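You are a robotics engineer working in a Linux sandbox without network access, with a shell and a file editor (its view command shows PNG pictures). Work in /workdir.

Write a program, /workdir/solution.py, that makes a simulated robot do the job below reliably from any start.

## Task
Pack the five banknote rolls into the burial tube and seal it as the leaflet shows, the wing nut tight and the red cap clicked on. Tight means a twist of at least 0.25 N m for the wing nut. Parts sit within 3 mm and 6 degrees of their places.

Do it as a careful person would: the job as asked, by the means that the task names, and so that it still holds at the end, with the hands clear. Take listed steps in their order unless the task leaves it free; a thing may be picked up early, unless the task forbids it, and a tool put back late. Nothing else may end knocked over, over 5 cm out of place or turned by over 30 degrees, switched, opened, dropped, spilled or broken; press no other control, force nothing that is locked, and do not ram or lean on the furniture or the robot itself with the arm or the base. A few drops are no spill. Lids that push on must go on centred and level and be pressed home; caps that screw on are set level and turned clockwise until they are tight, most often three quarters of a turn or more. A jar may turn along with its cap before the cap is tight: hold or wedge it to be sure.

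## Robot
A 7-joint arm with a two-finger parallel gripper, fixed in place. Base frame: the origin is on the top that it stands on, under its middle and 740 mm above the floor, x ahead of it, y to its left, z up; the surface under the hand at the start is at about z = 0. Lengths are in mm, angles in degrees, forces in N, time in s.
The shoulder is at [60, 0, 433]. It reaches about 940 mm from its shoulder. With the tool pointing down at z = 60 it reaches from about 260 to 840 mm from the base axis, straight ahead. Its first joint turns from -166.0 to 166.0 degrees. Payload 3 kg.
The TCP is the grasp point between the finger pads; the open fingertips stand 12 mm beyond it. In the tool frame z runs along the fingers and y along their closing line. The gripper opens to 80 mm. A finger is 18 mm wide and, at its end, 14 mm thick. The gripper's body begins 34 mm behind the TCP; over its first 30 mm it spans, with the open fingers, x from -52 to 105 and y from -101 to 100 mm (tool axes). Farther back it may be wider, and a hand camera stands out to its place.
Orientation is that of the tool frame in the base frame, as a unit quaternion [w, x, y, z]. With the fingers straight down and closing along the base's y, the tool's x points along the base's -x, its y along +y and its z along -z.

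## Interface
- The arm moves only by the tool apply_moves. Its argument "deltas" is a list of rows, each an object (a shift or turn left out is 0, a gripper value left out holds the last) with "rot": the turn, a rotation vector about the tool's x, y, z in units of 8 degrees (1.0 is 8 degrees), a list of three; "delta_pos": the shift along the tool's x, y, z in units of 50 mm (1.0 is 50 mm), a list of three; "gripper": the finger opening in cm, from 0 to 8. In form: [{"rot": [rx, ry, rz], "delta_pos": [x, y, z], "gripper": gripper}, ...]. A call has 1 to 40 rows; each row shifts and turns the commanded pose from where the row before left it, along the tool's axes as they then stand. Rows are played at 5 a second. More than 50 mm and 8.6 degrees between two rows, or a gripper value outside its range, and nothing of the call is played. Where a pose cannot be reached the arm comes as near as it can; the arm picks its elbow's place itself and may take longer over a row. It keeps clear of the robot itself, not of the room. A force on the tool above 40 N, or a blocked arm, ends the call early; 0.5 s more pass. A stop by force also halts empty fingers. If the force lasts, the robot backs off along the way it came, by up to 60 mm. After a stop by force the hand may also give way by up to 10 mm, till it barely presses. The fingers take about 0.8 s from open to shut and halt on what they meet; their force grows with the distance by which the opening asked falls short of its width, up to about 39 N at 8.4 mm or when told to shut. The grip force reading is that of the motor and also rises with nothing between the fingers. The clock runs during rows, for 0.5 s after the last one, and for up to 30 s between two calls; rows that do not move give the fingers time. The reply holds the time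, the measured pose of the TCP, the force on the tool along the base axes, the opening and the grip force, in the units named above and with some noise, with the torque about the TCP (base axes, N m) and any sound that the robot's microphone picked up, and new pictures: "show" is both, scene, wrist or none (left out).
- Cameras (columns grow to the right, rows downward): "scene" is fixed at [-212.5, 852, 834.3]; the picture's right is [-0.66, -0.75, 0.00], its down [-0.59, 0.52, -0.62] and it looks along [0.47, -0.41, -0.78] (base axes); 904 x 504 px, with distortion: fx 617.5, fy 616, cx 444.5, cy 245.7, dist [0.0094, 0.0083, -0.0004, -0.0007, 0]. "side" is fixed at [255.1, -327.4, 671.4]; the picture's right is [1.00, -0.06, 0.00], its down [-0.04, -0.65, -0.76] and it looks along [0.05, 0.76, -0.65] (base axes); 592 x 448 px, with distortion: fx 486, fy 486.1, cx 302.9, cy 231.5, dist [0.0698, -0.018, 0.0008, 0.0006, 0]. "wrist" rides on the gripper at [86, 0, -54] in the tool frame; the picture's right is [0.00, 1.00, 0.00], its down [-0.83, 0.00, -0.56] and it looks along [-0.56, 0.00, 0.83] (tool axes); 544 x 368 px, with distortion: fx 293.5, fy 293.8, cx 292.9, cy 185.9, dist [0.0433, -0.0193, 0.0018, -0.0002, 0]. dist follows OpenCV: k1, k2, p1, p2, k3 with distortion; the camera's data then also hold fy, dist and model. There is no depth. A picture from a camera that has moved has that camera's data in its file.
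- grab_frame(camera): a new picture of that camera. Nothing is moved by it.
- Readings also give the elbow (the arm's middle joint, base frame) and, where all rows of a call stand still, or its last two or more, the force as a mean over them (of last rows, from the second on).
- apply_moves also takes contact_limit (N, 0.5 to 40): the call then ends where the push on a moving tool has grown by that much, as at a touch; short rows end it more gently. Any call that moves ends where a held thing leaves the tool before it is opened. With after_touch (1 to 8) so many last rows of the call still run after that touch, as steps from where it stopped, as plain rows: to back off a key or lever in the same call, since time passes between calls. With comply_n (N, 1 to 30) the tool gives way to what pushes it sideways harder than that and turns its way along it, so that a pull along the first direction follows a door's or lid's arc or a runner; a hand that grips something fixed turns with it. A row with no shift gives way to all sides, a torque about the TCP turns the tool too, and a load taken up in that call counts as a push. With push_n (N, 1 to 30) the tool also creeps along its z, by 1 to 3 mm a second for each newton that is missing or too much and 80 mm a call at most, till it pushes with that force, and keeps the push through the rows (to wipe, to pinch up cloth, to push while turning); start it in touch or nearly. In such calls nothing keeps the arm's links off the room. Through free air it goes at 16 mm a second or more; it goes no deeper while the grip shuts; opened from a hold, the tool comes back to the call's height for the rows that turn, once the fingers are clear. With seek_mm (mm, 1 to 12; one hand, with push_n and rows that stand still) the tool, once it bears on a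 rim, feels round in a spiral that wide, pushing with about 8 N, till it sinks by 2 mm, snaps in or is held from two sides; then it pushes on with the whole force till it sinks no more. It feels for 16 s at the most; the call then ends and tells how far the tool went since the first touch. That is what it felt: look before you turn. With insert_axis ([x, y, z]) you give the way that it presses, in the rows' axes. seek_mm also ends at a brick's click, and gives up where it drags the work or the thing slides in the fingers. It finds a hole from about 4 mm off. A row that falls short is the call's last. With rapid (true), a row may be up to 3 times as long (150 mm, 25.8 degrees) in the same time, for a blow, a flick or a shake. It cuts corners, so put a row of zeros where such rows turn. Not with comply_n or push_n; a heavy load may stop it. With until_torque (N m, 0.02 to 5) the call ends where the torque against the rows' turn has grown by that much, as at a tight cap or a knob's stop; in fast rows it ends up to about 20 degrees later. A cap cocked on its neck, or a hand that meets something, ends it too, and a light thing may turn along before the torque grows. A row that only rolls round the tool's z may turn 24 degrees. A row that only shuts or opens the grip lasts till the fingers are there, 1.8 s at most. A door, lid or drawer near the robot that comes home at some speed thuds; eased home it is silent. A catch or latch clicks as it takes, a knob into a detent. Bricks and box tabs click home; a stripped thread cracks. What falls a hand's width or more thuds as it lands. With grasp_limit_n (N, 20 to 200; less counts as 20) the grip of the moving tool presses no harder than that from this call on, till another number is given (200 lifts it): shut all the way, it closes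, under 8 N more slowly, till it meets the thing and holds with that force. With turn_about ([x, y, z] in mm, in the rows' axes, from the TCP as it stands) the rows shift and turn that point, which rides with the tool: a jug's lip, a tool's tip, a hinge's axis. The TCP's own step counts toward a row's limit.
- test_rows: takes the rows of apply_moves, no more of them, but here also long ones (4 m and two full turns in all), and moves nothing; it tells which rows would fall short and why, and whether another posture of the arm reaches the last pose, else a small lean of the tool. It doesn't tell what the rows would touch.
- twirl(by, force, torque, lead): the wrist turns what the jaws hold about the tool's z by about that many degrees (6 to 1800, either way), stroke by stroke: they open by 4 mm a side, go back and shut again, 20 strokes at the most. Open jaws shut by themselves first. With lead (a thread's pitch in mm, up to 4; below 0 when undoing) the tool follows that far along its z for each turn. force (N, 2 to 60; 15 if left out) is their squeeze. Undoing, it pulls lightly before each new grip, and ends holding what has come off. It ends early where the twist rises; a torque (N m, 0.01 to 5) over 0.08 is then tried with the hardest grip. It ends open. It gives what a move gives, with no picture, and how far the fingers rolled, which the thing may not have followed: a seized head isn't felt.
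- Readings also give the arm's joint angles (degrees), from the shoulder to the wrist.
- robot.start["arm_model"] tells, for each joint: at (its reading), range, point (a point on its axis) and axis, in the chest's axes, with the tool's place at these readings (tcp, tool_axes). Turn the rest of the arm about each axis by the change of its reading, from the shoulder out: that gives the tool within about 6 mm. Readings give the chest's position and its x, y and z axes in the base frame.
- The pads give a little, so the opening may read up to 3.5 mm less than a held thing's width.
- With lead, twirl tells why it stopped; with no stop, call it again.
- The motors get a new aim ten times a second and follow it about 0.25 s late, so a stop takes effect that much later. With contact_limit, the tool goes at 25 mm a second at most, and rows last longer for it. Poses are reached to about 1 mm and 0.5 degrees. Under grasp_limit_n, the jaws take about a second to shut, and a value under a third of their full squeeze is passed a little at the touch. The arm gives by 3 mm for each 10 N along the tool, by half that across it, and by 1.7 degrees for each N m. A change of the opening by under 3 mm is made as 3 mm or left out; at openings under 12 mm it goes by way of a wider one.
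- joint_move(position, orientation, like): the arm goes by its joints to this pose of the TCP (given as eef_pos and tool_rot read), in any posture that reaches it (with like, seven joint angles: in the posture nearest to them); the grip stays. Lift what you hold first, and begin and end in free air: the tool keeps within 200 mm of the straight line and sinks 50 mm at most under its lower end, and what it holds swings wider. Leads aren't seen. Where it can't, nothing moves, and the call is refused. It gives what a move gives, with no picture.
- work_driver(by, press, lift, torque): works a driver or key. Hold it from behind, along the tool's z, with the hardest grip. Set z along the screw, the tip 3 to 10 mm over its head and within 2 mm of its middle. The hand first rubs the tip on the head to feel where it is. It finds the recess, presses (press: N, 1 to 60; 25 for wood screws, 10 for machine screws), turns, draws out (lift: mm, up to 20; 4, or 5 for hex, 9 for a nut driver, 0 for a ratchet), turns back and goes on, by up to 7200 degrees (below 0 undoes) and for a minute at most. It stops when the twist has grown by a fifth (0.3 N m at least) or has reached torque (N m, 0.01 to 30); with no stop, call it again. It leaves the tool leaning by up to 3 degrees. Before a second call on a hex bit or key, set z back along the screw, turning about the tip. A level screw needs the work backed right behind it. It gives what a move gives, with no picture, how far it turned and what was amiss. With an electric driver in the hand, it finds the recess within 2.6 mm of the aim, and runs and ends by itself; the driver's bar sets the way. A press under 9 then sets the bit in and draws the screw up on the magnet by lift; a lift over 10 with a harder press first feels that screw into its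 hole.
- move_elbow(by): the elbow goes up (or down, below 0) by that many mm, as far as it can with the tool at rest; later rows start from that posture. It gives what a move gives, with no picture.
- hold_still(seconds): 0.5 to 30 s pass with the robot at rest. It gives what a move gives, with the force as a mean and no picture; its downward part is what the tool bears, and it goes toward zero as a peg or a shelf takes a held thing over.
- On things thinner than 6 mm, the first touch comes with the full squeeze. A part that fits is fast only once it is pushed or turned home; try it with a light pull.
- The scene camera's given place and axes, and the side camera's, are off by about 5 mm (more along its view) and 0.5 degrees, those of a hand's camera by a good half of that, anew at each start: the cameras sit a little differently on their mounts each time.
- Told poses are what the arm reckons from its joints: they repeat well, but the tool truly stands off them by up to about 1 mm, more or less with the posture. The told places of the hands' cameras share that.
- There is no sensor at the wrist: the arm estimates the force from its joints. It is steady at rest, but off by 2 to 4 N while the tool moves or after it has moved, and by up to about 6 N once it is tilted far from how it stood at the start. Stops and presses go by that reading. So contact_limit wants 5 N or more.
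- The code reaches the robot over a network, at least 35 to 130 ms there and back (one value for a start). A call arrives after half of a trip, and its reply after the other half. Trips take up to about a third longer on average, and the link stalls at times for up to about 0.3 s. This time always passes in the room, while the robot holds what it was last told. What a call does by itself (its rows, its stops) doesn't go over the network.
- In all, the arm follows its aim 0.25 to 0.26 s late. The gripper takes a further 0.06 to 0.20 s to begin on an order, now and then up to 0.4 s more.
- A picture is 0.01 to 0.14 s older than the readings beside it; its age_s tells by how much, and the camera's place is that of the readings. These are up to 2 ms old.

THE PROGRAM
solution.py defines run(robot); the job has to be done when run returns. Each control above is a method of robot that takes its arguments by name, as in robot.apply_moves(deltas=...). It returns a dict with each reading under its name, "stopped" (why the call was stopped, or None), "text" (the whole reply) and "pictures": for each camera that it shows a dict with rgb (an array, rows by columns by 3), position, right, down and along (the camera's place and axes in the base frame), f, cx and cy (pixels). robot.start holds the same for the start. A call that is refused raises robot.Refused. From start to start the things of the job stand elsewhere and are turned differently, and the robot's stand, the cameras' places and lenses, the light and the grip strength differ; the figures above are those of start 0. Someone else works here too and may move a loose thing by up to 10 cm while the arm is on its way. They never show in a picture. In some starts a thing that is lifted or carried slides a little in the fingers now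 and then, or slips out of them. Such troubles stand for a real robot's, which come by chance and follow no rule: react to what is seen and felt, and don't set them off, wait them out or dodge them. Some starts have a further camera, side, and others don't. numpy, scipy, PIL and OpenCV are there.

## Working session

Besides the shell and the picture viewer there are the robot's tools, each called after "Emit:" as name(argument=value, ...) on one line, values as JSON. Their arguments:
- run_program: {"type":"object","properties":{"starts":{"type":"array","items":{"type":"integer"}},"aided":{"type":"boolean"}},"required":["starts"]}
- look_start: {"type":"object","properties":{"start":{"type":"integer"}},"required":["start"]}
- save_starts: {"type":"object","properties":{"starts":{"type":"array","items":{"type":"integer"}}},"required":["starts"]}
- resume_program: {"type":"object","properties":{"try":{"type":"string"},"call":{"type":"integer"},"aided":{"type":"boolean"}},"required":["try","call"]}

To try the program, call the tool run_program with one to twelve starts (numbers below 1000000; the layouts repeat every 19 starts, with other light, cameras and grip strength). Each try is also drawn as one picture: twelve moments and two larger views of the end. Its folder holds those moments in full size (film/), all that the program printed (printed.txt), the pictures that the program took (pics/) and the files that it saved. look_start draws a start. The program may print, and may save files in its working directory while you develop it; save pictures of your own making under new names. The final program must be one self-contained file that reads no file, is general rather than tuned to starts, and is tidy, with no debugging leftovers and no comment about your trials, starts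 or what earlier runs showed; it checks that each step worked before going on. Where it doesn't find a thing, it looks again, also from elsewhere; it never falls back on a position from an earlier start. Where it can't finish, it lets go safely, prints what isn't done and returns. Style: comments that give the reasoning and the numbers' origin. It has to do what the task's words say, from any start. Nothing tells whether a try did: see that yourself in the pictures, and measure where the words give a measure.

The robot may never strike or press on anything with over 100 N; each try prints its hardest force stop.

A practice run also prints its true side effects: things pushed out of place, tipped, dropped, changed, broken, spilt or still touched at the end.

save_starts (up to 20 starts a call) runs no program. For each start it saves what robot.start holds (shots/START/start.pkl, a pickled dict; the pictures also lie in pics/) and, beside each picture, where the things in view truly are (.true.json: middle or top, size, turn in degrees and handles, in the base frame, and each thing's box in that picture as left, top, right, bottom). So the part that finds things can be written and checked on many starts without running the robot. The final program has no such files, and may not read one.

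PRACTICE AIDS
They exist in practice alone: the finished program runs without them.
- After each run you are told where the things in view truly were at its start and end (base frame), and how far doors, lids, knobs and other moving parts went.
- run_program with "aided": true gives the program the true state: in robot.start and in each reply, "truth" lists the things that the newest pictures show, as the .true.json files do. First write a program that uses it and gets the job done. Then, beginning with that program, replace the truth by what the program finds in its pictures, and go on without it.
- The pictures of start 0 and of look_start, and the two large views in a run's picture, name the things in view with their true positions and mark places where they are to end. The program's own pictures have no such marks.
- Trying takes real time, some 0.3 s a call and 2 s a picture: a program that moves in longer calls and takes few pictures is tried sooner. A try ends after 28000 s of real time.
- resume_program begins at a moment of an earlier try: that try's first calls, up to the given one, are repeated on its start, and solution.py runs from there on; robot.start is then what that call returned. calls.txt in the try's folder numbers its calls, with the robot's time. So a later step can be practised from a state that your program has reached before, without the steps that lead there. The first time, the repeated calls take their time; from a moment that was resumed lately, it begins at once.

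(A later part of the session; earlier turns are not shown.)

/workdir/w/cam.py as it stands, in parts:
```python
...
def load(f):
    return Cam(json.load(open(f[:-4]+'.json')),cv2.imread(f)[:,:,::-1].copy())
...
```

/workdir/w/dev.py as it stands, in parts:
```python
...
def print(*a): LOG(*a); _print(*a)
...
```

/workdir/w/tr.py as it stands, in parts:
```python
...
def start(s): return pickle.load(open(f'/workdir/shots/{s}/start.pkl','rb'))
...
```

```bash
cd /workdir; ls runs/020_start83 | grep state; tail -40 runs/020_start83/log.txt | cut -c1-240
```

```text
state033.pkl
state066.pkl
state083.pkl
state103.pkl
state125.pkl
state171.pkl
state210.pkl
#203 418s lowered p[384.3 402.3 107.7] w23.1 g23.9 F[-0.2  0.2  1.1] off[0.  0.2 0.2] lift=0.0
#205 419s stack None d[-0.5 -0.2  0.9] r[ 0.  -0.2  0.3] 
#205 419s cups carrier d[-0.1 -0.2 -0. ] r[ 0.   0.  -0.7] E[-0.8 -0.6  0.6] t0/0 like=0.35 sights=0.71 off=-0.9
#208 424s stack None d[-0.3 -1.2  0.5] r[-0.1 -0.  -0.3] 
#208 424s placed roll d[-0.3 -1.4  0.5] r[-0.1 -0.  -0.3] E[ 0.3 -2.4 -0.3] t0/0 merit=0.0 sights=0.0 free=0.0 dz=4.0 tilt=0.03
#210 428s stack None d[-0.5  0.2  0.2] r[-0.  -0.2  0. ] 
#210 428s placed roll d[-1.2  0.7  0.6] r[-0.1  0.   0. ] E[-0.6 -0.3 -0.2] t0/0 merit=0.46 sights=0.85 free=0.45 dz=1.12 tilt=0.94
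== roll at call 210
Trouble with the roll: the hand finds no way to put the roll in its place.
#214 435s examined roll d[-0.  -0.2 -0. ] r[-0.1  0.3 -0.2] E[-0.  -0.7 -0.1] t90/90 merit=0.44
#214 435s ends roll d[0. 0. 0.] r[0. 0. 0.] E[-0.  -0.7 -0.1] t90/90 clear=6.591642379760742
#217 443s examined roll d[ 0.2  0.  -0. ] r[-0.   0.  -0.4] E[ 0.2 -0.5 -0.1] t90/90 merit=0.41
#217 443s ends roll d[0. 0. 0.] r[0. 0. 0.] E[ 0.2 -0.5 -0.1] t90/90 clear=17.36767578125
Trouble with the roll: the hand finds no way to put the roll in its place.
#221 454s examined roll d[-0.3 -0.2 -0. ] r[-0.1  0.2  0.2] E[-0.1 -0.7 -0.1] t90/90 merit=0.44
#221 454s ends roll d[0. 0. 0.] r[0. 0. 0.] E[-0.1 -0.7 -0.1] t90/90 clear=6.603458404541016
#224 461s examined roll d[-0.1  0.1 -0. ] r[-0.   0.1 -0. ] E[ 0.1 -0.4 -0.1] t90/90 merit=0.41
#224 461s ends roll d[0. 0. 0.] r[0. 0. 0.] E[ 0.1 -0.4 -0.1] t90/90 clear=17.171350479125977
Trouble with the roll: the hand finds no way to put the roll in its place.
#228 472s examined roll d[ 0.1 -0.5  0. ] r[-0.1  0.3  0.3] E[ 0.2 -0.9 -0.1] t90/90 merit=0.43
#228 472s ends roll d[0. 0. 0.] r[0. 0. 0.] E[ 0.2 -0.9 -0.1] t90/90 clear=6.641552925109863
#231 479s examined roll d[ 0.3 -0.3 -0. ] r[-0.   0.   0.2] E[ 0.4 -0.7 -0.1] t90/90 merit=0.39
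#231 479s ends roll d[0. 0. 0.] r[0. 0. 0.] E[ 0.4 -0.7 -0.1] t90/90 clear=17.668466567993164
Trouble with the roll: the hand finds no way to put the roll in its place.
#235 489s examined roll d[-0.2 -0.1  0. ] r[-0.1  0.2  0.1] E[ 0.1 -0.8 -0.1] t90/90 merit=0.44
#235 489s ends roll d[0. 0. 0.] r[0. 0. 0.] E[ 0.1 -0.8 -0.1] t90/90 clear=6.581787109375
#238 497s examined roll d[-0.1  0.1  0. ] r[ 0. -0.  0.] E[ 0.2 -0.6 -0.1] t90/90 merit=0.42
#238 497s ends roll d[0. 0. 0.] r[0. 0. 0.] E[ 0.2 -0.6 -0.1] t90/90 clear=17.34656524658203
Trouble with the roll: the hand finds no way to put the roll in its place.
#242 507s examined roll d[-0.2 -0.2  0. ] r[-0.1  0.3  0.1] E[ 0.  -0.7 -0.1] t90/90 merit=0.44
#242 507s ends roll d[0. 0. 0.] r[0. 0. 0.] E[ 0.  -0.7 -0.1] t90/90 clear=6.551709175109863
#245 515s examined roll d[-0.1  0.1 -0. ] r[-0.   0.  -0.1] E[ 0.2 -0.5 -0.1] t90/90 merit=0.41
#245 515s ends roll d[0. 0. 0.] r[0. 0. 0.] E[ 0.2 -0.5 -0.1] t90/90 clear=17.48645782470703
Trouble with the roll: the hand finds no way to put the roll in its place.
#249 525s examined roll d[-0.1 -0.5  0. ] r[-0.1  0.3  0.1] E[ 0.  -1.  -0.1] t90/90 merit=0.43
#249 525s ends roll d[0. 0. 0.] r[0. 0. 0.] E[ 0.  -1.  -0.1] t90/90 clear=6.518282413482666
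#252 533s examined roll d[ 0.1 -0.4  0. ] r[ 0.1 -0.1  0. ] E[ 0.2 -0.8 -0.1] t90/90 merit=0.41
#252 533s ends roll d[0. 0. 0.] r[0. 0. 0.] E[ 0.2 -0.8 -0.1] t90/90 clear=17.339977264404297
Trouble with the roll: the hand finds no way to put the roll in its place.
Stopped: seven attempts with the roll failed. Not done: put the roll on, square the carrier, put the pipe on, put the lid on, put the washer on, put the nut on, tighten the nut, put the cap on, click the cap home.
```

```bash
cd /workdir; cp -r src w/src_024; python3 - <<'E'
import pickle,glob,numpy as np
P=[]
for f in sorted(glob.glob('shots/*/start.pkl')):
    s=pickle.load(open(f,'rb')); m=s['arm_model']
    j=m['joints'] if isinstance(m,dict) and 'joints' in m else m
    P.append(np.r_[s['chest position'], j[0]['point'], s['eef_pos']])
P=np.array(P); print(len(P)); print(P.min(0).round(1)); print(P.max(0).round(1))
E
for m in pyflakes black ruff pycodestyle; do python3 -m $m --version 2>/dev/null; done
grep -n '.\{111,\}' src/*.py | grep -v 'self.trace' | cut -d: -f1,2 | tr '\n' ' '; grep -c 'self.trace' src/*.py
```

```text
src/a_geo.py:291 src/b_parts.py:17 src/c_arm.py:103 src/c_arm.py:120 src/c_arm.py:199 src/c_arm.py:202 src/c_arm.py:249 src/c_arm.py:283 src/d_eye.py:53 src/d_eye.py:131 src/d_eye.py:154 src/d_eye.py:181 src/e_find.py:14 src/e_find.py:94 src/e_find.py:168 src/e_find.py:174 src/e_find.py:193 src/e_find.py:199 src/e_find.py:204 src/e_find.py:208 src/e_find.py:223 src/e_find.py:279 src/f_bench.py:38 src/f_bench.py:79 src/f_bench.py:121 src/f_bench.py:125 src/f_bench.py:154 src/f_bench.py:167 src/f_bench.py:168 src/f_bench.py:193 src/f_bench.py:209 src/f_bench.py:218 src/g_plan.py:35 src/g_plan.py:40 src/g_plan.py:114 src/g_plan.py:115 src/g_plan.py:132 src/g_plan.py:158 src/g_plan.py:161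 src/g_plan.py:174 src/g_plan.py:179 src/h_hand.py:16 src/h_hand.py:66 src/h_hand.py:98 src/h_hand.py:105 src/h_hand.py:116 src/h_hand.py:143 src/h_hand.py:180 src/i_job.py:18 src/i_job.py:21 src/i_job.py:50 src/i_job.py:74 src/i_job.py:81 src/i_job.py:88 src/i_job.py:90 src/i_job.py:165 src/i_job.py:215 src/i_job.py:217 src/i_job.py:237 src/i_job.py:285 src/a_geo.py:0
src/b_parts.py:0
src/c_arm.py:0
src/d_eye.py:0
src/e_find.py:0
src/f_bench.py:1
src/g_plan.py:0
src/h_hand.py:8
src/i_job.py:13Traceback (most recent call last):
  File "<stdin>", line 6, in <module>
KeyError: 0
```

```bash
cd /workdir; python3 - <<'E'
import pickle,glob,numpy as np
P=[]
for f in sorted(glob.glob('shots/*/start.pkl')):
    s=pickle.load(open(f,'rb')); m=s['arm_model']
    if not P: print(str(m)[:700])
    P.append(np.r_[s['chest position'], s['eef_pos']])
P=np.array(P); print(len(P)); print(P.min(0).round(1)); print(P.max(0).round(1))
E
```

```text
{'at': [57.71, -2.88, 2.19, 133.79, 0.13, 49.15, 59.88], 'range': [[-164.0, 164.0], [-99.0, 99.0], [-164.0, 164.0], [6.0, 174.0], [-164.0, 164.0], [-33.0, 179.0], [-209.0, 119.0]], 'point': [[60.0, 0.0, 0.0], [60.0, 0.0, 0.0], [51.5, -13.4, 315.6], [92.8, 57.9, 319.8], [265.8, 355.5, 130.7], [265.8, 355.5, 130.7], [310.0, 431.4, 23.6]], 'axis': [[0.0, 0.0, 1.0], [-0.8454, 0.5341, 0.0], [-0.0268, -0.0425, 0.9987], [-0.8651, 0.5015, -0.0019], [0.3801, 0.6532, -0.6549], [-0.8644, 0.5028, -0.0002], [-0.0003, -0.001, -1.0]], 'slides': [False, False, False, False, False, False, False], 'tcp': [310.0, 431.3, -76.4], 'tool_axes': [[-1.0, 0.0012, 0.0003], [0.0012, 1.0, -0.001], [-0.0003, -0.001, -1.0
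19
[-2.000e-01 -2.000e-01  4.328e+02  1.500e+02 -5.042e+02  2.524e+02]
[2.000e-01 2.000e-01 4.331e+02 5.123e+02 4.551e+02 3.600e+02]
```

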